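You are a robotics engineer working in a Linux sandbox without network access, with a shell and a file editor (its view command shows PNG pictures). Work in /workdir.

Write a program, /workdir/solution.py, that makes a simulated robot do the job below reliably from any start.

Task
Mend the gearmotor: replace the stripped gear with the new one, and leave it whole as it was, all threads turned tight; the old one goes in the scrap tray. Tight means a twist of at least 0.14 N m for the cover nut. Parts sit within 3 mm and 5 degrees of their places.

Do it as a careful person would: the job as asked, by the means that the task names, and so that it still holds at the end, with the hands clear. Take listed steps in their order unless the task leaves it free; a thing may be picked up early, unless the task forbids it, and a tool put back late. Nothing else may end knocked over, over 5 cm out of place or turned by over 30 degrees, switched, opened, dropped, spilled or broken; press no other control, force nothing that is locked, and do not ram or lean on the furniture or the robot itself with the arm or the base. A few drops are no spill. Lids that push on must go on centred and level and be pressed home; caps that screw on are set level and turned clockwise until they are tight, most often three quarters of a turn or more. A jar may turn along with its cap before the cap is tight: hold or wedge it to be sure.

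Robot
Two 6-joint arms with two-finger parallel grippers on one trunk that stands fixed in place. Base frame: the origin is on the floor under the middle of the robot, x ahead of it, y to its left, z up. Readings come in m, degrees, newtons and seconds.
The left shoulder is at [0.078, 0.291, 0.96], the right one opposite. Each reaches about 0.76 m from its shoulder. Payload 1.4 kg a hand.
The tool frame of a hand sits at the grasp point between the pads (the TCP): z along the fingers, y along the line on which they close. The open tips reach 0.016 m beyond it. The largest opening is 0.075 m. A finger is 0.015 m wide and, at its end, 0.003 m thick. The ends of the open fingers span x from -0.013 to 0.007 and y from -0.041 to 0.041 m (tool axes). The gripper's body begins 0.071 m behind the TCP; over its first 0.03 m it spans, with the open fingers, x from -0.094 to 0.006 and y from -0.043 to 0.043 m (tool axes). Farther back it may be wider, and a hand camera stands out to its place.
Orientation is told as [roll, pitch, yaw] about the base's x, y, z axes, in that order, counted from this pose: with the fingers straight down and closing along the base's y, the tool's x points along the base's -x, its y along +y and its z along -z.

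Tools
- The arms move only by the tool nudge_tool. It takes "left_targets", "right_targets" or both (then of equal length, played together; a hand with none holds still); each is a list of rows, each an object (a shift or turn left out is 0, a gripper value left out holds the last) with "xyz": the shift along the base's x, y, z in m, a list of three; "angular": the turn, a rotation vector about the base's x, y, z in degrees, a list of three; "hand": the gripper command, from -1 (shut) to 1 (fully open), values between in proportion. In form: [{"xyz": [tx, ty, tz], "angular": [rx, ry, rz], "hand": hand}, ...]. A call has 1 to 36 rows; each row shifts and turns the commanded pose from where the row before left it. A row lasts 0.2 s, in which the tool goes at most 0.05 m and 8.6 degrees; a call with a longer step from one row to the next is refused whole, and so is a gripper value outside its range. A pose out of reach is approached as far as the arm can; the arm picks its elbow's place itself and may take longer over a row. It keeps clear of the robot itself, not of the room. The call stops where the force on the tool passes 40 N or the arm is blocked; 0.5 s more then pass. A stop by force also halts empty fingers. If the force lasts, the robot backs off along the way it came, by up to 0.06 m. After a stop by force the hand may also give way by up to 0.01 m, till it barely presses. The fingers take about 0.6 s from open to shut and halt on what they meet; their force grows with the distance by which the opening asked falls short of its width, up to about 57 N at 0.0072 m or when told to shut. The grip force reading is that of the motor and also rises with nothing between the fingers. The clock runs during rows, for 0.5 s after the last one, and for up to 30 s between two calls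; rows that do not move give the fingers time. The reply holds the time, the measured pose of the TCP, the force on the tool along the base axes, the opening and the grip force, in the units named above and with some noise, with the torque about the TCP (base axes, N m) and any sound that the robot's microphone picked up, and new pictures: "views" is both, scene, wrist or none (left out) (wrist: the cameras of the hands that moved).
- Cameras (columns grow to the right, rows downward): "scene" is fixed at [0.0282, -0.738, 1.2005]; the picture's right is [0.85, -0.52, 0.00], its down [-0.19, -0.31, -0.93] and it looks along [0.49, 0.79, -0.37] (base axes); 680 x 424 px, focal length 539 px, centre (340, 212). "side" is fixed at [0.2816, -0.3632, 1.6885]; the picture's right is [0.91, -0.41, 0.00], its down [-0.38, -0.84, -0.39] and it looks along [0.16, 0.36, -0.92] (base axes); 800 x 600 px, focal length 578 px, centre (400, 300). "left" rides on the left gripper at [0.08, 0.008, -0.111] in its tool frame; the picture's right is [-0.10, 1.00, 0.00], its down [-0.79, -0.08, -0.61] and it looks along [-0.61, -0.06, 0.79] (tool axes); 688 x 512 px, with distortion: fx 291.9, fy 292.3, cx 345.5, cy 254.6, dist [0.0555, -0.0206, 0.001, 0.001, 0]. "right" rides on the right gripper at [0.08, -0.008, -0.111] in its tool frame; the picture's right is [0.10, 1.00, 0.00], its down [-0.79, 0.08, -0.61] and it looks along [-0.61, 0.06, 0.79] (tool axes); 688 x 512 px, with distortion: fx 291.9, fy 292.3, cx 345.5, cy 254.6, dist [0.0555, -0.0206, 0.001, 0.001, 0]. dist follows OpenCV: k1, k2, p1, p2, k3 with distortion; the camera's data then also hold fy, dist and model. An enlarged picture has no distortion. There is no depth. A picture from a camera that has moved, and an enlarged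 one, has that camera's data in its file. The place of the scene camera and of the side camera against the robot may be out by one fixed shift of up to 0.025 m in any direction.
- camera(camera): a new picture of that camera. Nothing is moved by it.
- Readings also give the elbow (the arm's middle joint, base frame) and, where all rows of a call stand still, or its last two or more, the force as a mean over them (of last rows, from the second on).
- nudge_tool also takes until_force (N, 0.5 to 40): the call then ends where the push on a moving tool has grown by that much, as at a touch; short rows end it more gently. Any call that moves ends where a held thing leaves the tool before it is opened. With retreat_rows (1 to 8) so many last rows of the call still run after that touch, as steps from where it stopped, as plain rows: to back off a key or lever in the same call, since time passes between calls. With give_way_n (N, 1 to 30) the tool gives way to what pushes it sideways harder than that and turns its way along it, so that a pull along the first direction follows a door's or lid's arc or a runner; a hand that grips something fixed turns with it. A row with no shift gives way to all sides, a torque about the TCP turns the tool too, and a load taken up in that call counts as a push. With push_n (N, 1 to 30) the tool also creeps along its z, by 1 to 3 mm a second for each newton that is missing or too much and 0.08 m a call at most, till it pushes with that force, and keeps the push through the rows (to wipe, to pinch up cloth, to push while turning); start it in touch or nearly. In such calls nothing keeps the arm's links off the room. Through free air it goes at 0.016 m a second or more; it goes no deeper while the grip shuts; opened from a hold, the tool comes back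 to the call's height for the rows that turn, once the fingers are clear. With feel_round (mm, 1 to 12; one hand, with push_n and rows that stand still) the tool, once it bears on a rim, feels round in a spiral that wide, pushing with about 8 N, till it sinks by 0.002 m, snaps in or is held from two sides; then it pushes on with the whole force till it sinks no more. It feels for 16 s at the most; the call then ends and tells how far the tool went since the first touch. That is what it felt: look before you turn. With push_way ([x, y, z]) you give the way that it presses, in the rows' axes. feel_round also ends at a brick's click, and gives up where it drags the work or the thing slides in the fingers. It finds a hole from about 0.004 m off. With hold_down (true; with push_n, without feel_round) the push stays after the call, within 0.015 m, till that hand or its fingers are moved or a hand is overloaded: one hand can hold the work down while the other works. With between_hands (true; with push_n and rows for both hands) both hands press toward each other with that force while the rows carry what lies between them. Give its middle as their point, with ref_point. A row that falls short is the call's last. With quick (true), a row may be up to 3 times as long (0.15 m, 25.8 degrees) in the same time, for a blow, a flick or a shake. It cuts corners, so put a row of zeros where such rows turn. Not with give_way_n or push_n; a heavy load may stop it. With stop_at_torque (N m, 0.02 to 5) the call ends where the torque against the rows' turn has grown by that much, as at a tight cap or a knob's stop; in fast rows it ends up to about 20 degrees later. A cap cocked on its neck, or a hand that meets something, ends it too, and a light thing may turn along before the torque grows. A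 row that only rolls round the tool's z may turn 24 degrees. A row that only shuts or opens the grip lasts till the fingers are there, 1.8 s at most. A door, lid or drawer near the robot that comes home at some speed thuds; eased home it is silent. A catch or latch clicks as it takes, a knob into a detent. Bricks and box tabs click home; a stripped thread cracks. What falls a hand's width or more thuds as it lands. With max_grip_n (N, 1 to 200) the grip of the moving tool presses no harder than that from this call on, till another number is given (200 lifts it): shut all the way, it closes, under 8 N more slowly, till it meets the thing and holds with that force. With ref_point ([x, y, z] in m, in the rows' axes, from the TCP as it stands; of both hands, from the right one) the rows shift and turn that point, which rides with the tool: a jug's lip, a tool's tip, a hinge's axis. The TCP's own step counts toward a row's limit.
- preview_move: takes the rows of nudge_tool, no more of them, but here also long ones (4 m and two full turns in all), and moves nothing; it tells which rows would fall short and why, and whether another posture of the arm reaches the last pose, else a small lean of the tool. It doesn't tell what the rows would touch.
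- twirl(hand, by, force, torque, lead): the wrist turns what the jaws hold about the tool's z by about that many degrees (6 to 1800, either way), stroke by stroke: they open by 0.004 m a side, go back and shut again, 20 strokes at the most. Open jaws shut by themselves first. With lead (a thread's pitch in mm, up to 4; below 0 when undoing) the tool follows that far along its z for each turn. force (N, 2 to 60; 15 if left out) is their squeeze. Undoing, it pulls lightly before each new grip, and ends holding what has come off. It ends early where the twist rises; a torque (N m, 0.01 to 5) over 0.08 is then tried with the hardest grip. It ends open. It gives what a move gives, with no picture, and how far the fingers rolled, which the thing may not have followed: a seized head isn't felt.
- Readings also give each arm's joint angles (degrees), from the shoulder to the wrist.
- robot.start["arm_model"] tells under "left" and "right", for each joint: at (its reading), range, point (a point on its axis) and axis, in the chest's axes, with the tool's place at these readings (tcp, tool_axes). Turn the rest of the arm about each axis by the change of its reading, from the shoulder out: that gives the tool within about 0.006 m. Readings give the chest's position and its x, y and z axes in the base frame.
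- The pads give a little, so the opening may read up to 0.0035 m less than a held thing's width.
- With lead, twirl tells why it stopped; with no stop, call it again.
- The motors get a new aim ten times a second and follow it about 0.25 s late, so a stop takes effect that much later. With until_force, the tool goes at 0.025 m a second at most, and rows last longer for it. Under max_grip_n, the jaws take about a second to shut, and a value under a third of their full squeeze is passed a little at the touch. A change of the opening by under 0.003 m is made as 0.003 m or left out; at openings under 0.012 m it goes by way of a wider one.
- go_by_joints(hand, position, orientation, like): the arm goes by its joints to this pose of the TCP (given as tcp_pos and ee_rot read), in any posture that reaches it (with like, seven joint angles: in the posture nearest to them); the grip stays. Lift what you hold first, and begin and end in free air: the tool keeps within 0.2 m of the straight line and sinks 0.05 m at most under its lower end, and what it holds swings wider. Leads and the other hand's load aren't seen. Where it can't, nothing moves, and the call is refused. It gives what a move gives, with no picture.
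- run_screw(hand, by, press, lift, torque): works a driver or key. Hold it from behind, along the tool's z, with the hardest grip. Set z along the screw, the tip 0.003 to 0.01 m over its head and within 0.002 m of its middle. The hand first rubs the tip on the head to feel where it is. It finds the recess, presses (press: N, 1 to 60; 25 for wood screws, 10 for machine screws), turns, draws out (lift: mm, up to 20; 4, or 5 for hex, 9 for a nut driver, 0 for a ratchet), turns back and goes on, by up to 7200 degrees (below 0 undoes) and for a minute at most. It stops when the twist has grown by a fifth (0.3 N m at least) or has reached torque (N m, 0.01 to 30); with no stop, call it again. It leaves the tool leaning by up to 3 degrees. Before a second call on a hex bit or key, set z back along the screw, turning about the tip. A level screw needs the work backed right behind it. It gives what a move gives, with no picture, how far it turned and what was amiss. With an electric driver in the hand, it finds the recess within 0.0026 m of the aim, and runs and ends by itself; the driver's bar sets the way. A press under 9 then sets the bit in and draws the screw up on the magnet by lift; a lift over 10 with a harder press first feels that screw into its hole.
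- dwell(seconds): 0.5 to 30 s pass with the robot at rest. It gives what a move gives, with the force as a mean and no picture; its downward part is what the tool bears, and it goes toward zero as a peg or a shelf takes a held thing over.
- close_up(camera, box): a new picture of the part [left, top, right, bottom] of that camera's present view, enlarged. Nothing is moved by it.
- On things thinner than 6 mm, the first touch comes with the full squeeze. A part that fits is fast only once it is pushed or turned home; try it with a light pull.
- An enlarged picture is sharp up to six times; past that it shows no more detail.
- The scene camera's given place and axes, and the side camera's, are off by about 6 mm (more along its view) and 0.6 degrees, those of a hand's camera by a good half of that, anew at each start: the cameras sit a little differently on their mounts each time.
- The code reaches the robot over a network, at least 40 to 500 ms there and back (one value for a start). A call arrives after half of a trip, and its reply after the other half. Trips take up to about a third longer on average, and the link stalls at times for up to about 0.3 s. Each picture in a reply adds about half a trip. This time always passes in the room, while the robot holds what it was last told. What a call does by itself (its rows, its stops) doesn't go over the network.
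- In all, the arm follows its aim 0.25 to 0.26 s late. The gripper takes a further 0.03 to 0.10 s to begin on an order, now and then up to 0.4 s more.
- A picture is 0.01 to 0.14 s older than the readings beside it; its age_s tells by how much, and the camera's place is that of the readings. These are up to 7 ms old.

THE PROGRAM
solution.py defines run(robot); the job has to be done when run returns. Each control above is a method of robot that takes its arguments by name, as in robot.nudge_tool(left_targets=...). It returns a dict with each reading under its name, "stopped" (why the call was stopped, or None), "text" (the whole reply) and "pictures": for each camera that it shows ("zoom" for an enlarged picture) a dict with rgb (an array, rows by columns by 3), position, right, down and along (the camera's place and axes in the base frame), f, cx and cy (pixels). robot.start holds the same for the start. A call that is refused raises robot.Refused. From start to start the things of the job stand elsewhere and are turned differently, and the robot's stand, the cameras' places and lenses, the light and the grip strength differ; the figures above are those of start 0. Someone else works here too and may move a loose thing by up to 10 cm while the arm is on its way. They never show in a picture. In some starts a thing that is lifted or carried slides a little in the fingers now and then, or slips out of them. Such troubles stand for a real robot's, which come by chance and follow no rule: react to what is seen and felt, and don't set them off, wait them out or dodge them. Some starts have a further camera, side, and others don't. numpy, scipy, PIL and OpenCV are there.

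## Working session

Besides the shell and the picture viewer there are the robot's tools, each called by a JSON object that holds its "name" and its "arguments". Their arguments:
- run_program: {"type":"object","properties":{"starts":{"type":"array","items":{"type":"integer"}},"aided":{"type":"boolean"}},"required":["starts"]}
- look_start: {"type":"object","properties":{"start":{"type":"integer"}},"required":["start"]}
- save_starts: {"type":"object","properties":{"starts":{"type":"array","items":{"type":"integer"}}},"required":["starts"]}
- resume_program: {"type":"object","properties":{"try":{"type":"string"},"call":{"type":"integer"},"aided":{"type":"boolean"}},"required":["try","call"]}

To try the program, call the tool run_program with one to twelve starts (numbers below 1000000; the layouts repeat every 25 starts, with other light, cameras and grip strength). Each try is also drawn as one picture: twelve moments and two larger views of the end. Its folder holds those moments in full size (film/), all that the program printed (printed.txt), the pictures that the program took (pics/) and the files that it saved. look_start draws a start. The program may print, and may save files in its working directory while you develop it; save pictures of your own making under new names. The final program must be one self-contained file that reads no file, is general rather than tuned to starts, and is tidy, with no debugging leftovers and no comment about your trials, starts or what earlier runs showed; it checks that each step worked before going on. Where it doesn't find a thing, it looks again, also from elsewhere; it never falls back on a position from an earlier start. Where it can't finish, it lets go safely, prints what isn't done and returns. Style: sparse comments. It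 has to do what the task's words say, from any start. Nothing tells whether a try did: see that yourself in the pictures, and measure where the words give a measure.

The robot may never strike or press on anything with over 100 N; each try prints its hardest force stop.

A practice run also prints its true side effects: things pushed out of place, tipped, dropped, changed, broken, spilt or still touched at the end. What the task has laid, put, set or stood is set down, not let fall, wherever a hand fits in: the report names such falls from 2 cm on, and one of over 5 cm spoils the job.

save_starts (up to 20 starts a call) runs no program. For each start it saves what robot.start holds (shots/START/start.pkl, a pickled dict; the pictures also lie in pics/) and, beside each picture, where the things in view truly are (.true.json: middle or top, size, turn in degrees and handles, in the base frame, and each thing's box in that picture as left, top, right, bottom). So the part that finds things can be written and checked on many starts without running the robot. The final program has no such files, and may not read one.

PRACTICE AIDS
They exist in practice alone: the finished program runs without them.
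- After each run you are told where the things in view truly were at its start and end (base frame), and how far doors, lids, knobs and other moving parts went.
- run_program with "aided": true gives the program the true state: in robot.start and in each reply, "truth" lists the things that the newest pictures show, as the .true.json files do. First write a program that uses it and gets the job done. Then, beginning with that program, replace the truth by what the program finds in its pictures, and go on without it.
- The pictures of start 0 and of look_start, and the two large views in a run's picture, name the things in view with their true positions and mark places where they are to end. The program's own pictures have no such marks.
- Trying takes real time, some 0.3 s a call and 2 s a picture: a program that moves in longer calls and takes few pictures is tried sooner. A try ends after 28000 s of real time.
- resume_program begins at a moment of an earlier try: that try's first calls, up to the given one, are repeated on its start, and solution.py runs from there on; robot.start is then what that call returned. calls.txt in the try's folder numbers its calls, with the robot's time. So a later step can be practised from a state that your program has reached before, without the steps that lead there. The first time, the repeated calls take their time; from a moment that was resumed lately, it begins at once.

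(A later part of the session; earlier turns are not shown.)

```bash
cd /workdir; ls; ls dev runs; wc -l dev/*.py
```

```text
dev
pics
runs
shots
solution.py
start0
dev:
__pycache__
arm.py
ba0.py
cal1.py
cal2.py
cal_f.py
cal_f2.py
cal_f3.py
dbg.py
exp1.py
exp2.py
geo.py
kin.py
mont.py
parts.py
refine.py
t_f.py
t_fric.py
t_kin.py
use.sh

runs:
003_start20
004_start20
005_start20
006_start20
007_start20
  182 dev/arm.py
   34 dev/ba0.py
   49 dev/cal1.py
   16 dev/cal2.py
   49 dev/cal_f.py
   41 dev/cal_f2.py
   40 dev/cal_f3.py
   15 dev/dbg.py
   37 dev/exp1.py
   29 dev/exp2.py
  320 dev/geo.py
   54 dev/kin.py
   16 dev/mont.py
   48 dev/parts.py
   36 dev/refine.py
   10 dev/t_f.py
   12 dev/t_fric.py
   24 dev/t_kin.py
 1012 total
```

```bash
cd /workdir; cat dev/geo.py dev/kin.py
```

```text
"""Mend the gearmotor. Lengths are in mm and angles in degrees unless they go to the robot."""
import itertools

import cv2
import numpy as np
from scipy.ndimage import gaussian_filter1d
from scipy.optimize import least_squares
from scipy.spatial import ConvexHull
from scipy.spatial.transform import Rotation

# ---------------------------------------------------------------- geometry

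X, Y, Z = np.eye(3)
DOWN = np.diag([-1.0, 1.0, -1.0])
norm = np.linalg.norm


def unit(v):
    return v / np.maximum(norm(v, axis=-1, keepdims=True), 1e-12)


def rot(vector):
    return cv2.Rodrigues(np.radians(np.asarray(vector, float)))[0]


def turn_of(R):
    return Rotation.from_matrix(R).as_rotvec(degrees=True)


def pose(p=(0, 0, 0), R=np.eye(3)):
    T = np.eye(4)
    T[:3, :3], T[:3, 3] = R, p
    return T


def inv(T):
    return pose(-T[:3, :3].T @ T[:3, 3], T[:3, :3].T)


def apply(T, points):
    return np.asarray(points, float) @ T[:3, :3].T + T[:3, 3]


def shifted(T, by):
    return pose(T[:3, 3] + by, T[:3, :3])


def twist(d):
    return pose(d[:3], rot(d[3:]))


def untwist(T):
    return np.r_[T[:3, 3], turn_of(T[:3, :3])]


def angle_between(a, b):
    return np.degrees(np.arccos(np.clip(unit(a) @ unit(b), -1, 1)))


def swing(a, b):
    """The shortest rotation that takes direction a to direction b."""
    axis = np.cross(a, b)
    if norm(axis) < 1e-9:
        axis = np.cross(a, X if abs(a[0]) < 0.9 else Y)
    return rot(unit(axis) * angle_between(a, b))


def wrap(angle):
    return (angle + 180) % 360 - 180


class Hull:
    """A convex solid. Creases are tracked only where it is marked as sharp."""

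    def __init__(self, points, stuff, sharp=False, tracked=True):
        self.points, self.stuff, self.sharp, self.tracked = np.array(points, float), stuff, sharp, tracked
        hull = ConvexHull(self.points)
        self.planes, face = np.unique(hull.equations.round(5) + 0.0, axis=0, return_inverse=True)
        face = face.ravel()
        self.edges = np.array([(*np.delete(hull.simplices[i], k), face[i], face[j])
                               for i, near in enumerate(hull.neighbors) for k, j in enumerate(near) if face[i] < face[j]])
        self.centre = (self.points.min(0) + self.points.max(0)) / 2
        self.reach = norm(self.points - self.centre, axis=1).max()

    def distance(self, points):
        return (points @ self.planes[:, :3].T + self.planes[:, 3]).max(-1)

    def hit(self, eye, rays):
        rate = rays @ self.planes[:, :3].T
        t = -(self.planes[:, :3] @ eye + self.planes[:, 3]) / np.where(np.abs(rate) < 1e-12, 1e-12, rate)
        enter = np.where(rate < 0, t, -np.inf).max(1)
        leave = np.where(rate >= 0, t, np.inf).min(1)
        return np.where((enter < leave) & (enter > 0), enter, np.inf)

    def outline(self, eye, step):
        facing = self.planes[:, :3] @ eye + self.planes[:, 3] > 0
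        for a, b, f, g in self.edges:
            if facing[f] != facing[g] or (self.sharp and facing[f]):
                yield line_samples(self.points[a], self.points[b], step) + (facing[f] == facing[g],)


class Round:
    """An upright cylinder."""

    def __init__(self, u, v, radius, low, high, stuff, tracked=True):
        self.xy, self.radius, self.low, self.high = np.array([u, v], float), radius, low, high
        self.stuff, self.tracked = stuff, tracked
        self.centre = np.array([u, v, (low + high) / 2])
        self.reach = np.hypot(radius, (high - low) / 2)

    def distance(self, points):
        out = norm(points[..., :2] - self.xy, axis=-1) - self.radius
        up = np.maximum(self.low - points[..., 2], points[..., 2] - self.high)
        return np.minimum(np.maximum(out, up), 0) + np.hypot(np.maximum(out, 0), np.maximum(up, 0))

    def hit(self, eye, rays):
        o = eye[:2] - self.xy
        a, b = (rays[:, :2] ** 2).sum(1) + 1e-12, rays[:, :2] @ o
        square = b * b - a * (o @ o - self.radius ** 2)
        root = np.sqrt(np.maximum(square, 0))
        caps = (np.array([[self.low], [self.high]]) - eye[2]) / np.where(np.abs(rays[:, 2]) < 1e-12, 1e-12, rays[:, 2])
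        enter, leave = np.maximum((-b - root) / a, caps.min(0)), np.minimum((-b + root) / a, caps.max(0))
        return np.where((square > 0) & (enter < leave) & (enter > 0), enter, np.inf)

    def outline(self, eye, step):
        o = eye[:2] - self.xy
        count = max(10, int(2 * np.pi * self.radius / step))
        a = (np.arange(count) + 0.5) * 2 * np.pi / count
        out = np.c_[np.cos(a), np.sin(a)]
        side = out @ o > self.radius
        for z, cap in ((self.high, eye[2] > self.high), (self.low, eye[2] < self.low)):
            ring = np.c_[self.xy + self.radius * out, np.full(count, z)]
            along = np.c_[-out[:, 1], out[:, 0], np.zeros(count)]
            yield ring[side != cap], along[side != cap], False
            if cap:
                yield ring[side], along[side], True
        if norm(o) > self.radius:
            for sign in (-1, 1):
                a = np.arctan2(o[1], o[0]) + sign * np.arccos(self.radius / norm(o))
                xy = self.xy + self.radius * np.array([np.cos(a), np.sin(a)])
                yield line_samples(np.r_[xy, self.low], np.r_[xy, self.high], step) + (False,)


def line_samples(a, b, step):
    count = int(norm(b - a) / step)
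    share = (np.arange(count)[:, None] + 0.5) / max(count, 1)
    return a + share * (b - a), np.tile(unit(b - a), (count, 1))


def block(us, vs, zs, stuff, chamfer=0.0, tracked=True):
    corners = np.array(list(itertools.product(us, vs, zs)), float)
    inward = np.sign(corners.mean(0) - corners)
    if chamfer:
        corners = np.vstack([corners + chamfer * inward * (1 - axis) for axis in np.eye(3)])
    return Hull(corners, stuff, sharp=not chamfer, tracked=tracked)


def cast(bodies, eye, rays):
    """Distance to, and stuff of, the first solid that each unit ray meets. A body is (solids, pose)."""
    depth, stuff = np.full(len(rays), np.inf), np.full(len(rays), MAT)
    for solids, T in bodies:
        o, d = apply(inv(T), eye), rays @ T[:3, :3]
        for solid in solids:
            to = solid.centre - o
            near = np.flatnonzero(to @ to - (d @ to) ** 2 < solid.reach ** 2)
            if len(near):
                t = solid.hit(o, d[near])
                first = t < depth[near]
                depth[near[first]], stuff[near[first]] = t[first], solid.stuff
    return depth, stuff


# ---------------------------------------------------------------- pictures

MAT, STEEL, BLUE, BRASS, BLACK, BROWN, WHITE, RED, HIDDEN = range(9)
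# Red-green and blue-yellow chroma and darkness of each stuff.
LOOKS = np.array([[-0.26, 0.0, 0], [-0.01, 0.0, 0], [-0.18, 0.40, 0], [0.06, -0.32, 0], [0.0, 0.0, 0.25],
                  [0.13, -0.20, 0], [0.0, -0.02, 0], [0.70, -0.35, 0], [0.0, 0.0, 0.25]])


class View:
    """A picture without distortion, with its camera's pose as the robot reads it."""

    def __init__(self, picture):
        self.rgb = np.ascontiguousarray(picture['rgb'])
        self.f, self.c = float(picture['f']), np.array([picture['cx'], picture['cy']], float) - 0.5
        self.size = np.array(self.rgb.shape[1::-1])
        if picture.get('dist') is not None:
            K = np.array([[self.f, 0, self.c[0]], [0, picture['fy'], self.c[1]], [0, 0, 1]])
            flat = np.array([[self.f, 0, self.c[0]], [0, self.f, self.c[1]], [0, 0, 1]])
            self.rgb = cv2.undistort(self.rgb, K, np.array(picture['dist'], float), None, flat)
        axes = np.array([picture['right'], picture['down'], picture['along']], float).T
        self.T = pose(1000 * np.array(picture['position']), Rotation.from_matrix(axes).as_matrix())
        self.image = self.rgb.astype(np.float32)

    def project(self, points):
        return self.f * points[..., :2] / np.maximum(points[..., 2:], 1.0) + self.c

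    def rays(self, pixels):
        pixels = np.asarray(pixels, float)
        return unit(np.concatenate([(pixels - self.c) / self.f, np.ones(pixels.shape[:-1] + (1,))], -1))

    def inside(self, pixels, margin=0):
        return ((pixels >= margin) & (pixels <= self.size - 1 - margin)).all(-1)

    def sample(self, pixels, image=None):
        pixels = pixels.astype(np.float32)
        return cv2.remap(self.image if image is None else image, pixels[..., 0], pixels[..., 1], cv2.INTER_LINEAR,
                         borderMode=cv2.BORDER_REPLICATE)


def looks(rgb):
    total = rgb.sum(-1) + 12
    r, g, b = np.moveaxis(rgb, -1, 0) / total
    return np.stack([r - g, b - (r + g) / 2, -0.17 * np.log(total)], -1)


class Edges:
    """The visible edges of a body in a view, with the picture's colours across each of them."""

    def __init__(self, view, solids, T, others, spacing, span, creases=True):
        eye = inv(T)[:3, 3]
        step = spacing * max(60.0, min(s.distance(eye) for s in solids)) / view.f
        pieces = [(p, d, np.full(len(p), crease)) for s in solids if s.tracked
                  for p, d, crease in s.outline(eye, step) if creases or not crease]
        points, along, crease = (np.concatenate(column) for column in zip(*pieces))
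        seen = apply(T, points)
        pixel = view.project(seen)
        tangent = unit(view.project(apply(T, points + 0.1 * along)) - pixel)
        normal = tangent[:, ::-1] * [1, -1]
        keep = np.flatnonzero(view.inside(pixel, 4) & (seen[:, 2] > 20))
        bodies = [(solids, T)] + list(others)
        aside = np.array([0, -1, 1, -3, 3])[:, None, None] * max(1.5, view.f / 400)
        depth, stuff = cast(bodies, np.zeros(3), view.rays(pixel[keep] + aside * normal[keep]).reshape(-1, 3))
        depth, stuff = depth.reshape(5, -1), stuff.reshape(5, -1)
        good = (depth[0] > norm(seen[keep], axis=1) - 0.5) & (stuff != HIDDEN).all(0)
        keep = keep[good]
        self.view, self.points, self.pixel, self.normal = view, points[keep], pixel[keep], normal[keep]
        self.sides, self.crease = stuff[1:3, good], crease[keep]
        self.offsets = np.arange(-span, span + 0.01, 0.5 if span < 10 else 1.0)
        self.colours = np.zeros((0, len(self.offsets), 3))
        if len(keep):
            across = self.pixel[:, None] + self.offsets[:, None] * self.normal[:, None]
            self.colours = np.mean([view.sample(across + k * tangent[keep, None]) for k in (-1.5, 0, 1.5)], 0)

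    def offset(self, T):
        return ((self.view.project(apply(T, self.points)) - self.pixel) * self.normal).sum(1)

    def rates(self, T):
        """Pixels across each edge per unit of a twist in the body's frame."""
        seen = apply(T, self.points)
        lean = (self.normal * seen[:, :2]).sum(1) / seen[:, 2]
        pull = (np.c_[self.normal, -lean] * self.view.f / seen[:, 2:]) @ T[:3, :3]
        return np.c_[pull, np.radians(np.cross(self.points, pull))]

    def strength(self):
        """How much each offset looks like the expected edge (0..1), and the place of the peak near it."""
        per_pixel = 1 / (self.offsets[1] - self.offsets[0])
        slope = norm(gaussian_filter1d(self.colours, 0.7 * per_pixel, axis=1, order=1, mode='nearest'), axis=2)
        left, right = np.roll(slope, 1, 1), np.roll(slope, -1, 1)
        peak = (slope > left) & (slope >= right)
        peak[:, [0, -1]] = False
        place = self.offsets + 0.5 * (right - left) / np.maximum(2 * slope - left - right, 1e-6) / per_pixel
        change = 3.6 * per_pixel * gaussian_filter1d(looks(self.colours), 1.3 * per_pixel, axis=1, order=1, mode='nearest')
        expected = LOOKS[self.sides[1]] - LOOKS[self.sides[0]]
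        size = norm(expected, axis=1)
        match = np.einsum('ijk,ik->ij', change, expected) / np.maximum(size, 0.1)[:, None] ** 2
        contrast = np.clip(slope * per_pixel / (0.07 * self.colours.mean(2) + 3), 0, 1)
        typed = np.clip(1.6 * match, 0, 1) * np.sqrt(contrast)
        return peak * np.where(size[:, None] > 0.1, typed, 0.5 * contrast), np.where(peak, place, self.offsets)


def search(edges, T, spread, rng):
    """The twist within the spread (a covariance) that lays most edges onto edges in the picture."""
    strength, _ = edges.strength()
    rates, rows = edges.rates(T), np.arange(len(strength))
    root = np.linalg.cholesky(spread + 1e-9 * np.eye(6))
    rates = (rates @ root).astype(np.float32)
    best, width = np.zeros((1, 6)), 1.0
    reach = np.sqrt((rates ** 2).sum(1)).mean()
    for blur in np.geomspace(max(1.5, 0.35 * reach), 1.0, 6):
        score = np.log(0.15 + np.minimum(1, 2.5 * blur * gaussian_filter1d(strength, blur, axis=1, mode='constant')))
        tries = np.vstack([best, best[rng.integers(len(best), size=1200)] + width * rng.standard_normal((1200, 6))])
        column = np.clip(np.rint(tries.astype(np.float32) @ rates.T - edges.offsets[0]), 0, len(edges.offsets) - 1)
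        total = score[rows, column.astype(int)].mean(1) - 0.004 * (tries ** 2).sum(1)
        best, width = tries[np.argsort(-total)[:25]], min(0.6 * width, 1.2 * blur / reach)
    return root @ best[0]


def settle(edges, T, prior, spread, scales):
    """Refine the body's pose in the camera; returns it, its information and the share of edges that were met."""
    data = [(e, *e.strength()) for e in edges if len(e.points)]
    info, met = np.linalg.inv(spread + 1e-9 * np.eye(6)), 0.0
    for scale in scales:
        info = np.linalg.inv(spread + 1e-9 * np.eye(6))
        pull, hits = -info @ untwist(inv(prior) @ T), [np.zeros(1)]
        for e, strength, place in data:
            miss = place - e.offset(T)[:, None]
            vote = strength * np.exp(-0.5 * (miss / scale) ** 2)
            rows, best = np.arange(len(vote)), vote.argmax(1)
            e.miss, e.weight = miss[rows, best], vote[rows, best] / (0.1 + vote.sum(1))
            rates = e.rates(T)
            info = info + rates.T @ (rates * e.weight[:, None]) / 4
            pull = pull + rates.T @ (e.weight * e.miss) / 4
            hits.append(vote[rows, best] > 0.15)
        T, met = T @ twist(np.linalg.solve(info, pull)), np.concatenate(hits).mean()
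    return T, info, met


def track(views, solids, prior, spread, others=(), rough=True):
    """Fit a body to views from one camera pose. The other bodies stay where they are in the camera's frame."""
    T, view = prior, views[0]
    if rough:
        edges = Edges(view, solids, T, others, 9, 45, creases=False)
        if len(edges.points) < 12:
            return prior, np.linalg.inv(spread + 1e-9 * np.eye(6)), 0.0
        T = T @ twist(search(edges, T, spread, np.random.default_rng(0)))
        T, _, _ = settle([Edges(view, solids, T, others, 6, 9)], T, prior, spread, [3, 3, 2, 2, 1.5, 1.5])
    T, _, _ = settle([Edges(v, solids, T, others, 5, 7) for v in views], T, prior, spread, [2.5, 2, 1.5, 1.2, 1, 1])
    return settle([Edges(v, solids, T, others, 4, 4) for v in views], T, prior, spread, [1, 0.8, 0.8, 0.8])
from geo import *
# ---------------------------------------------------------------- kinematics


class Chain:
    """One arm's links. Angles: azimuth, shoulder, elbow, wrist pitch, wrist tilt, roll."""

    def __init__(self, start, side):
        model = start['arm_model'][side]
        point = 1000 * (np.array(model['point']) + start['chest position'])
        tcp = 1000 * (np.array(model['tcp']) + start['chest position'])
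        tool = np.array(model['tool_axes'])
        self.base = np.r_[point[0, :2], point[1, 2]]
        self.shoulder = norm(point[1] - self.base)
        self.upper, self.fore = norm(point[3] - point[1]), norm(point[4] - point[3])
        self.drop = norm(np.cross(point[4] - point[5], model['axis'][5]))
        self.wrist = np.array([tool[0] @ (point[6] - tcp), 0, tool[2] @ (point[5] - tcp)])
        self.bend = model['at'][3] - angle_between(point[3] - point[1], point[4] - point[3])
        self.limits = np.array(model['range'], float)[[0, 1, 3, 4, 5, 6]]
        if model['axis'][0][2] < 0:
            self.limits[0] = -self.limits[0, ::-1]

    def joints(self, T):
        """Joint angles for a tool pose, and by how much the pose is within the straight arm's reach."""
        wrist = apply(T, self.wrist) - self.base
        azimuth = np.arctan2(wrist[1], wrist[0])
        out = np.array([np.cos(azimuth), np.sin(azimuth), 0])
        across, z = np.array([-out[1], out[0], 0]), T[:3, 2]
        pitch = np.arctan2(z @ out, z[2]) % (2 * np.pi)
        r = wrist @ out - self.shoulder - self.drop * np.sin(pitch)
        h = wrist[2] - self.drop * np.cos(pitch)
        span = np.hypot(r, h)
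        bend = np.arccos(np.clip((span ** 2 - self.upper ** 2 - self.fore ** 2) / (2 * self.upper * self.fore), -1, 1))
        lean = np.arctan2(r, h) - np.arctan2(self.fore * np.sin(bend), self.upper + self.fore * np.cos(bend))
        hinge = np.cos(pitch) * out - np.sin(pitch) * Z
        roll = np.arctan2(-T[:3, 1] @ hinge, T[:3, 0] @ hinge)
        q = np.degrees([azimuth, lean, bend, pitch - lean - bend, np.arcsin(np.clip(z @ across, -1, 1)), roll])
        return q + [0, 0, self.bend, -self.bend, 90, 0], self.upper + self.fore - span

    def frames(self, q):
        """The tool pose for joint angles, with a point and the direction of each joint's axis."""
        links = [(self.base, Z, q[0]), (self.shoulder * X, Y, q[1]), (self.upper * Z, Y, q[2] - self.bend),
                 (self.fore * Z, Y, q[3] + self.bend), (self.drop * Z, -X, q[4] - 90), (0 * Z, Z, q[5])]
        T, points, axes = np.eye(4), [], []
        for offset, axis, angle in links:
            T = T @ pose(offset, rot(axis * angle))
            points.append(T[:3, 3])
            axes.append(T[:3, :3] @ axis)
        return T @ pose(-self.wrist), np.array(points), np.array(axes)

    def slack(self, T):
        """Roughly how many degrees or mm the pose is clear of the arm's limits."""
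        q, spare = self.joints(T)
        return min((q - self.limits[:, 0]).min(), (self.limits[:, 1] - q).min(), spare / 2)
```

```bash
cd /workdir; cat dev/parts.py dev/arm.py dev/exp1.py dev/exp2.py
```

```text
from kin import *
# ---------------------------------------------------------------- the things
# The motor's frame lies on the bench under its middle: u toward the output gear, v across, z up.

BENCH = 740.0
POST, POST_TOP, STUD_TOP, COVER_TOP = 98.0, 93.0, 106.0, 99.0
PINS = [(-57.3, 53.0), (-31.5, 60.0), (-5.0, 67.0), (22.5, 74.0), (51.3, 81.0)]
SHAFT = PINS[4][0]


def frame_solids():
    solids = [block((-130, 130), (-45, 45), (0, 8), STEEL, 1), block((-108, 108), (-26, 26), (46, 51), STEEL, 1),
              Round(-80.4, 0, 5, 51, 58.5, HIDDEN, False)]
    for s in (-1, 1):
        solids += [block((100 * s, 120 * s), (-30, 30), (6, 46), BLUE, 2),
                   block((108 * s, 120 * s), (-30, 30), (46, 51), BLUE, 1.2),
                   Round(POST * s, 0, 5, 51, POST_TOP, STEEL), Round(POST * s, 0, 2.5, POST_TOP, STUD_TOP, STEEL, False)]
        for t in (-1, 1):
            solids += [block((103 * s, 120 * s), (15 * t, 25 * t), (51, 55), BLACK, 1),
                       Round(114 * s, 20 * t, 2.9, 55.9, 56, STEEL), Round(123 * s, 38 * t, 3.4, 8.8, 9, STEEL)]
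    for u, seat in PINS:
        solids += [Round(u, 0, 3.5, 51, seat, STEEL, False), Round(u, 0, 2, seat, seat + 15, STEEL, False)]
    return solids


def gear_solids(radius, stuff):
    return [Round(0, 0, radius, 0, 5, stuff), Round(0, 0, 6.5, 5, 15, stuff)]


def cover_solids():
    return [block((-108, 108), (-14, 14), (0, 6), STEEL), block((-60, 30.3), (-4, 4), (5, 16), STEEL, 1, tracked=False),
            Round(SHAFT, 0, 8, 6, 11, BRASS)]


def nut_solids():
    return [Round(0, 0, 10, 4.4, 12.8, BRASS), Round(0, 0, 6, 0, 4.4, BRASS), Round(0, 0, 2.5, 12.9, 13, BLACK)]


def finger_solids(width, calibrating=False):
    """The gripper in the tool frame, as the hand camera sees it."""
    tip = [(4.5, 0.1, 16), (-5.8, 0.1, 16), (4.5, 1.9, 16), (-5.8, 1.9, 16), (6, 0.1, 14.5), (6, 2.4, 14.5),
           (6, -0.2, -8), (6, 6.4, -8), (-22.1, -0.2, -8), (-22.1, 4, -8)]
    root = [(7, -0.7, -3), (7, 7, -3), (-20, -0.7, -3), (-20, 7, -3), (7, 0, -55), (7, 38, -48), (-92, 0, -55), (-92, 38, -48)]
    solids = [block((-96, 10), (-48, 48), (-150, -53), HIDDEN, tracked=False)]
    for s in (-1, 1):
        solids += [Hull((np.array(tip) + Y * width / 2) * [1, s, 1], BLACK if calibrating else HIDDEN, tracked=calibrating),
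                   Hull((np.array(root) + Y * width / 2) * [1, s, 1], HIDDEN, tracked=False)]
    return solids
from parts import *
# ---------------------------------------------------------------- the arms


class Trouble(Exception):
    """A step could not be done."""


class Arm:
    """An arm with its camera. It learns, from views of the motor, how far its readings are from the truth."""

    # Joint offsets, base shift, turn of the camera on the hand, and the play in the joints.
    DOUBT = np.r_[[2.0] * 6, [6.0] * 3, [0.5] * 3, 0.15, 0.25, 0.25, 0.4, 0.3, 0.3]

    def __init__(self, robot, side):
        self.robot, self.side, self.chain = robot, side, Chain(robot.start, side)
        self.note(robot.start)
        self.command = self.reading.copy()
        self.mount = inv(self.reading) @ View(robot.start['pictures'][side]).T
        self.camera = self.mount.copy()
        self.error, self.doubt, self.fixed_at = np.zeros(18), np.diag(self.DOUBT ** 2), self.q
        self.lag = np.array([[-0.15, -0.4, -0.8, 0.1, -0.2, -0.2], [0.15, 0.5, 0.0, 0.7, 0.2, 0.2]])
        self.calibrated = False

    def note(self, reply):
        R = Rotation.from_euler('xyz', reply[self.side + '_ee_rot'], degrees=True).as_matrix()
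        self.reading = pose(1000 * np.array(reply[self.side + '_tcp_pos']), R @ DOWN)
        self.q = self.chain.joints(self.reading)[0]
        self.width = 1000 * reply[self.side + '_width']
        self.force = np.array(reply.get(self.side + '_mean force', reply[self.side + '_contact_force']))
        self.torque = np.array(reply[self.side + '_torque'])
        self.reply = reply

    def truth(self, q, error=None):
        e = self.error if error is None else error
        return shifted(self.chain.frames(q + e[:6] + e[12:])[0], e[6:9]) @ pose(R=rot(e[9:12]))

    def joints_for(self, T):
        e = self.error
        return self.chain.joints(shifted(T @ pose(R=rot(-e[9:12])), -e[6:9]))[0] - e[:6] - e[12:]

    @property
    def tool(self):
        return self.truth(self.q)

    @property
    def eye(self):
        return self.tool @ self.camera

    def rates(self, frame):
        """How a twist of a seen thing, in its own frame, follows from the arm's errors."""
        def seen(e):
            return inv(self.truth(self.q, e)) @ frame
        back = inv(seen(self.error))
        return np.array([untwist(back @ seen(self.error + 0.01 * e)) for e in np.eye(18)]).T / 0.01

    def forget(self):
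        """The play changes as the joints travel."""
        keep = np.r_[np.ones(12), np.full(6, 0.9 * np.exp(-norm(self.q - self.fixed_at) / 60))]
        self.doubt = self.doubt * np.outer(keep, keep) + np.diag((1 - keep ** 2) * self.DOUBT ** 2)
        self.fixed_at = self.q

    def spread(self, frame):
        self.forget()
        rates = self.rates(frame)
        return rates @ self.doubt @ rates.T

    def learn(self, frame, seen, info):
        """Correct the arm's errors, given the pose in the camera of a thing whose frame is known."""
        noise = np.linalg.inv(info) + np.diag([0.03] * 3 + [0.02] * 3) ** 2
        before, rates = self.error.copy(), None
        for _ in range(2):
            rates = self.rates(frame)
            gain = self.doubt @ rates.T @ np.linalg.inv(rates @ self.doubt @ rates.T + noise)
            miss = untwist(inv(inv(self.eye) @ frame) @ seen)
            self.error = before + gain @ (miss + rates @ (self.error - before))
        self.doubt = self.doubt - gain @ rates @ self.doubt

    # Moving

    def follow(self, steps, rest=1, **options):
        """One row for each step: a true pose or an opening. The commands lead the joints by their friction."""
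        rows, q = [], self.q
        lead = np.clip(self.chain.joints(self.command)[0] - q, *self.lag)
        for step in steps:
            if np.ndim(step) == 0:
                rows.append({'hand': float(np.clip(step / 37.5 - 1, -1, 1))})
                continue
            goal = self.joints_for(step)
            way = np.clip((goal - q) / 0.08, -1, 1)
            lead, q = lead + np.abs(way) * (np.where(way > 0, self.lag[1], self.lag[0]) - lead), goal
            T = self.chain.frames(q + lead)[0]
            shift, turn = (T[:3, 3] - self.command[:3, 3]) / 1000, turn_of(T[:3, :3] @ self.command[:3, :3].T)
            parts = int(max(norm(shift) / 0.049, norm(turn) / 8.55)) + 1
            rows += [{'xyz': (shift / parts).tolist(), 'angular': (turn / parts).tolist()} for _ in range(parts)]
            self.command = T
        rows += [{} for _ in range(rest)]
        for first in range(0, len(rows), 36):
            self.note(self.robot.nudge_tool(**{self.side + '_targets': rows[first:first + 36]}, **options))
            if self.reply['stopped']:
                self.command = self.reading.copy()
                return False
        return True

    def line(self, start, goal, speed):
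        shift, turn = goal[:3, 3] - start[:3, 3], turn_of(goal[:3, :3] @ start[:3, :3].T)
        count = int(max(norm(shift) / (0.2 * speed), norm(turn) / 6)) + 1
        return [pose(start[:3, 3] + shift * s, rot(turn * s) @ start[:3, :3]) for s in np.arange(1, count + 1) / count]

    def go(self, T, speed=60.0, **options):
        """Move in a straight line."""
        return self.follow(self.line(self.tool, T, speed), **options)

    def travel(self, T, speed=150.0, opening=None):
        """Move by the joints, but keep the height between that of both ends."""
        start, q0, q1 = self.tool, self.q, self.joints_for(T)
        count = int(max(norm(T[:3, 3] - start[:3, 3]) / (0.2 * speed), np.abs(q1 - q0).max() / 6)) + 2
        steps = [] if opening is None else [opening]
        for s in np.arange(1, count + 1) / count:
            s = 0.6 * s + 0.2 * (1 - np.cos(np.pi * s))
            steps.append(self.truth(q0 + s * (q1 - q0)))
            steps[-1][2, 3] = start[2, 3] + s * (T[2, 3] - start[2, 3])
        return self.follow(steps)

    def learn_friction(self, before):
        moved, lag = self.q - before, self.chain.joints(self.command)[0] - self.q
        for j in np.flatnonzero(np.abs(moved) > 0.2):
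            end = int(moved[j] > 0)
            self.lag[end, j] += 0.35 * np.clip(lag[j] - self.lag[end, j], -0.5, 0.5)
        self.lag.sort(0)

    def miss(self, T):
        tip = 12 * Z
        return apply(T, tip) - apply(self.tool, tip)

    def place(self, T, within=0.6, speed=40.0, tries=8):
        """Move until the fingertips are at the pose."""
        for _ in range(tries):
            if norm(self.miss(T) * [1, 1, 0.6]) < within and norm(turn_of(T[:3, :3] @ self.tool[:3, :3].T)) < 0.8:
                return True
            before = self.q
            if not self.go(T, speed):
                return False
            self.learn_friction(before)
        return norm(self.miss(T)) < 3 * within

    def open_to(self, opening):
        self.follow([opening], max_grip_n=200)

    def grip(self, force=200):
        self.follow([0], rest=2, max_grip_n=force)

    # Seeing

    def look(self, centre=None, zoom=1.0):
        """A view from the hand, enlarged round a point of the room if one is given."""
        if centre is None:
            reply = self.robot.camera(camera=self.side)
            view = View(reply['pictures'][self.side])
        else:
            whole = View(self.robot.start['pictures'][self.side])
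            half = whole.size / zoom / 2
            middle = np.clip(whole.project(apply(inv(self.eye), centre)), half, whole.size - half)
            box = [int(round(x)) for x in np.r_[middle - half, middle + half]]
            view = View(self.robot.close_up(camera=self.side, box=box)['pictures']['zoom'])
        return view

    def fingers(self):
        return finger_solids(self.width), inv(self.camera)

    def calibrate(self):
        """Find the open fingertips in the picture, and with them the camera's true place on the hand."""
        view = self.look(apply(self.tool, 8 * Z), 2.8)
        T, _, met = track([view], finger_solids(self.width, True), inv(self.mount), np.diag([3.5] * 3 + [0.01] * 3) ** 2)
        if met > 0.75:
            self.camera, self.calibrated = inv(T), True
        return self.calibrated


def hand_turn(heading, pitch):
    """The hand with its camera looking along the heading, and its fingers leaning that way by the pitch."""
    return rot(Z * heading) @ rot(-Y * pitch) @ DOWN
from arm import *
np.set_printoptions(suppress=True,linewidth=200,precision=2)
class X1:
    def __init__(s,robot):
        s.robot=robot; s.a=Arm(robot,'left'); s.W=pose([410,180,740],rot([0,0,-90]))
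        s.on=dict(cover=(cover_solids(),pose([0,0,93])),n0=(nut_solids(),pose([-98,0,99])),n1=(nut_solids(),pose([98,0,99])))
        for i,r in enumerate([18,19,20,20.6,21.5]): s.on[i]=([Round(0,0,r,0,5,HIDDEN,False),Round(0,0,7,0,15,HIDDEN,False)],pose([PINS[i][0],0,PINS[i][1]]))
        s.F=frame_solids()
    def fix(s):
        a=s.a; v=a.look(); P=inv(a.eye)@s.W
        sp=a.spread(s.W)+np.diag([.5]*3+[.2]*3)**2
        T=P
        for k in range(2):
            T,info,met=track([v],s.F,T,sp,[a.fingers()]+[(S,T@o) for S,o in s.on.values()],rough=k==0)
        before=a.tool
        if met>0.6: a.learn(s.W,T,info)
        print('fix',round(met,2),'dtool',a.tool[:3,3]-before[:3,3],turn_of(a.tool[:3,:3]@before[:3,:3].T),'resid',untwist(inv(inv(a.eye)@s.W)@T))
    def at(s,p,heading,pitch,contact=(-0.5,0,12)):
        R=hand_turn(heading,pitch); return pose(apply(s.W,p)-R@np.array(contact),R)
    def st(s,tag):
        a=s.a; print(tag,'tip',apply(inv(s.W),apply(a.tool,[-.5,0,12])),'w',a.width,'F',a.force,'T',a.torque,a.reply['stopped'],a.reply['time'],a.reply.get('sound'))
def run(robot):
    x=X1(robot); a=x.a
    a.travel(x.at([-98,0,170],0,0)); print(a.calibrate(),untwist(inv(a.mount)@a.camera)); x.fix()
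    for k,u in(('n0',-98),('n1',98)):
        a.travel(x.at([u,0,135],0,0),opening=32); x.fix()
        a.place(x.at([u,0,120],0,0)); x.fix()
        a.place(x.at([u,0,107],0,0)); x.st('at nut'); a.look(apply(x.W,[u,0,105]),3)
        a.grip(); x.st('gripped')
        for i in range(3):
            r=robot.twirl(hand='left',by=-900,force=30,lead=-1.0); a.note(r); a.command=a.reading; print(r['text'].split('\n')[0],[l for l in r['text'].split('\n') if ':' not in l or not l.startswith(('left_','right_','chest'))]); x.st('twirl')
            a.look(apply(x.W,[u,0,105]),3)
            if a.width<22: break
        a.go(shifted(a.tool,20*Z)); x.st('lifted'); a.look(apply(x.W,[u,0,105]),3)
        del x.on[k]
        a.travel(x.at([u,-150,135],0,0)); a.go(x.at([u,-150,20],0,0)); x.fix(); a.go(x.at([u,-150,2],0,0),until_force=4); x.st('down'); a.open_to(32)
        a.go(x.at([u,-150,135],0,0))
from exp1 import *
import time
def run(robot):
    x=X1(robot); a=x.a; t0=time.time()
    a.travel(x.at([-98,0,170],0,0)); print(a.calibrate(),untwist(inv(a.mount)@a.camera)); x.fix()
    for k,u,pitch,h0,h1 in(('n0',-98,0,-80,80),('n1',98,20,-90,20)):
        C=(-1,0,12)
        at=lambda z,h:x.at([u,0,z],h,pitch,C)
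        a.travel(at(135,h1),opening=30); x.fix()
        a.travel(at(135,h0)); x.fix()
        a.place(at(118,h0)); x.fix()
        z=108.
        a.place(at(z,h0)); x.st('at nut'); a.look(apply(x.W,[u,0,105]),3)
        n=int((h1-h0)/8)+1; hs=np.linspace(h0,h1,n+1); total=0
        for i in range(40):
            a.follow([11]); zg=apply(inv(x.W),apply(a.tool,C))[2]
            a.follow([at(z+(h-h0)/450,h) for h in hs[1:]],rest=0); total+=h1-h0
            z+=(h1-h0)/450; z1=apply(inv(x.W),apply(a.tool,C))[2]
            a.follow([at(z+5,h1)],rest=1); z2=apply(inv(x.W),apply(a.tool,C))[2]
            x.st(f'{total} z {z:.1f} {zg:.1f} {z1:.1f} {z2:.1f}')
            if z2-z1>3: break
            a.follow([at(z,h1),28]+[at(z,h) for h in hs[-2::-1]],rest=0)
        a.go(shifted(a.tool,15*Z)); x.st('lifted'); a.look(apply(x.W,[u,0,105]),3)
        del x.on[k]
        a.travel(x.at([u,-90,140],0,pitch)); a.go(x.at([u,-90,20],0,pitch)); x.fix(); a.look(apply(a.tool,C),3)
        for zz in (13,11,9,7,5,3,1):
            a.go(x.at([u,-90,zz],0,pitch)); x.st(f'down {zz}')
        a.open_to(32)
        a.go(x.at([u,-90,135],0,pitch)); print('real',time.time()-t0)
```

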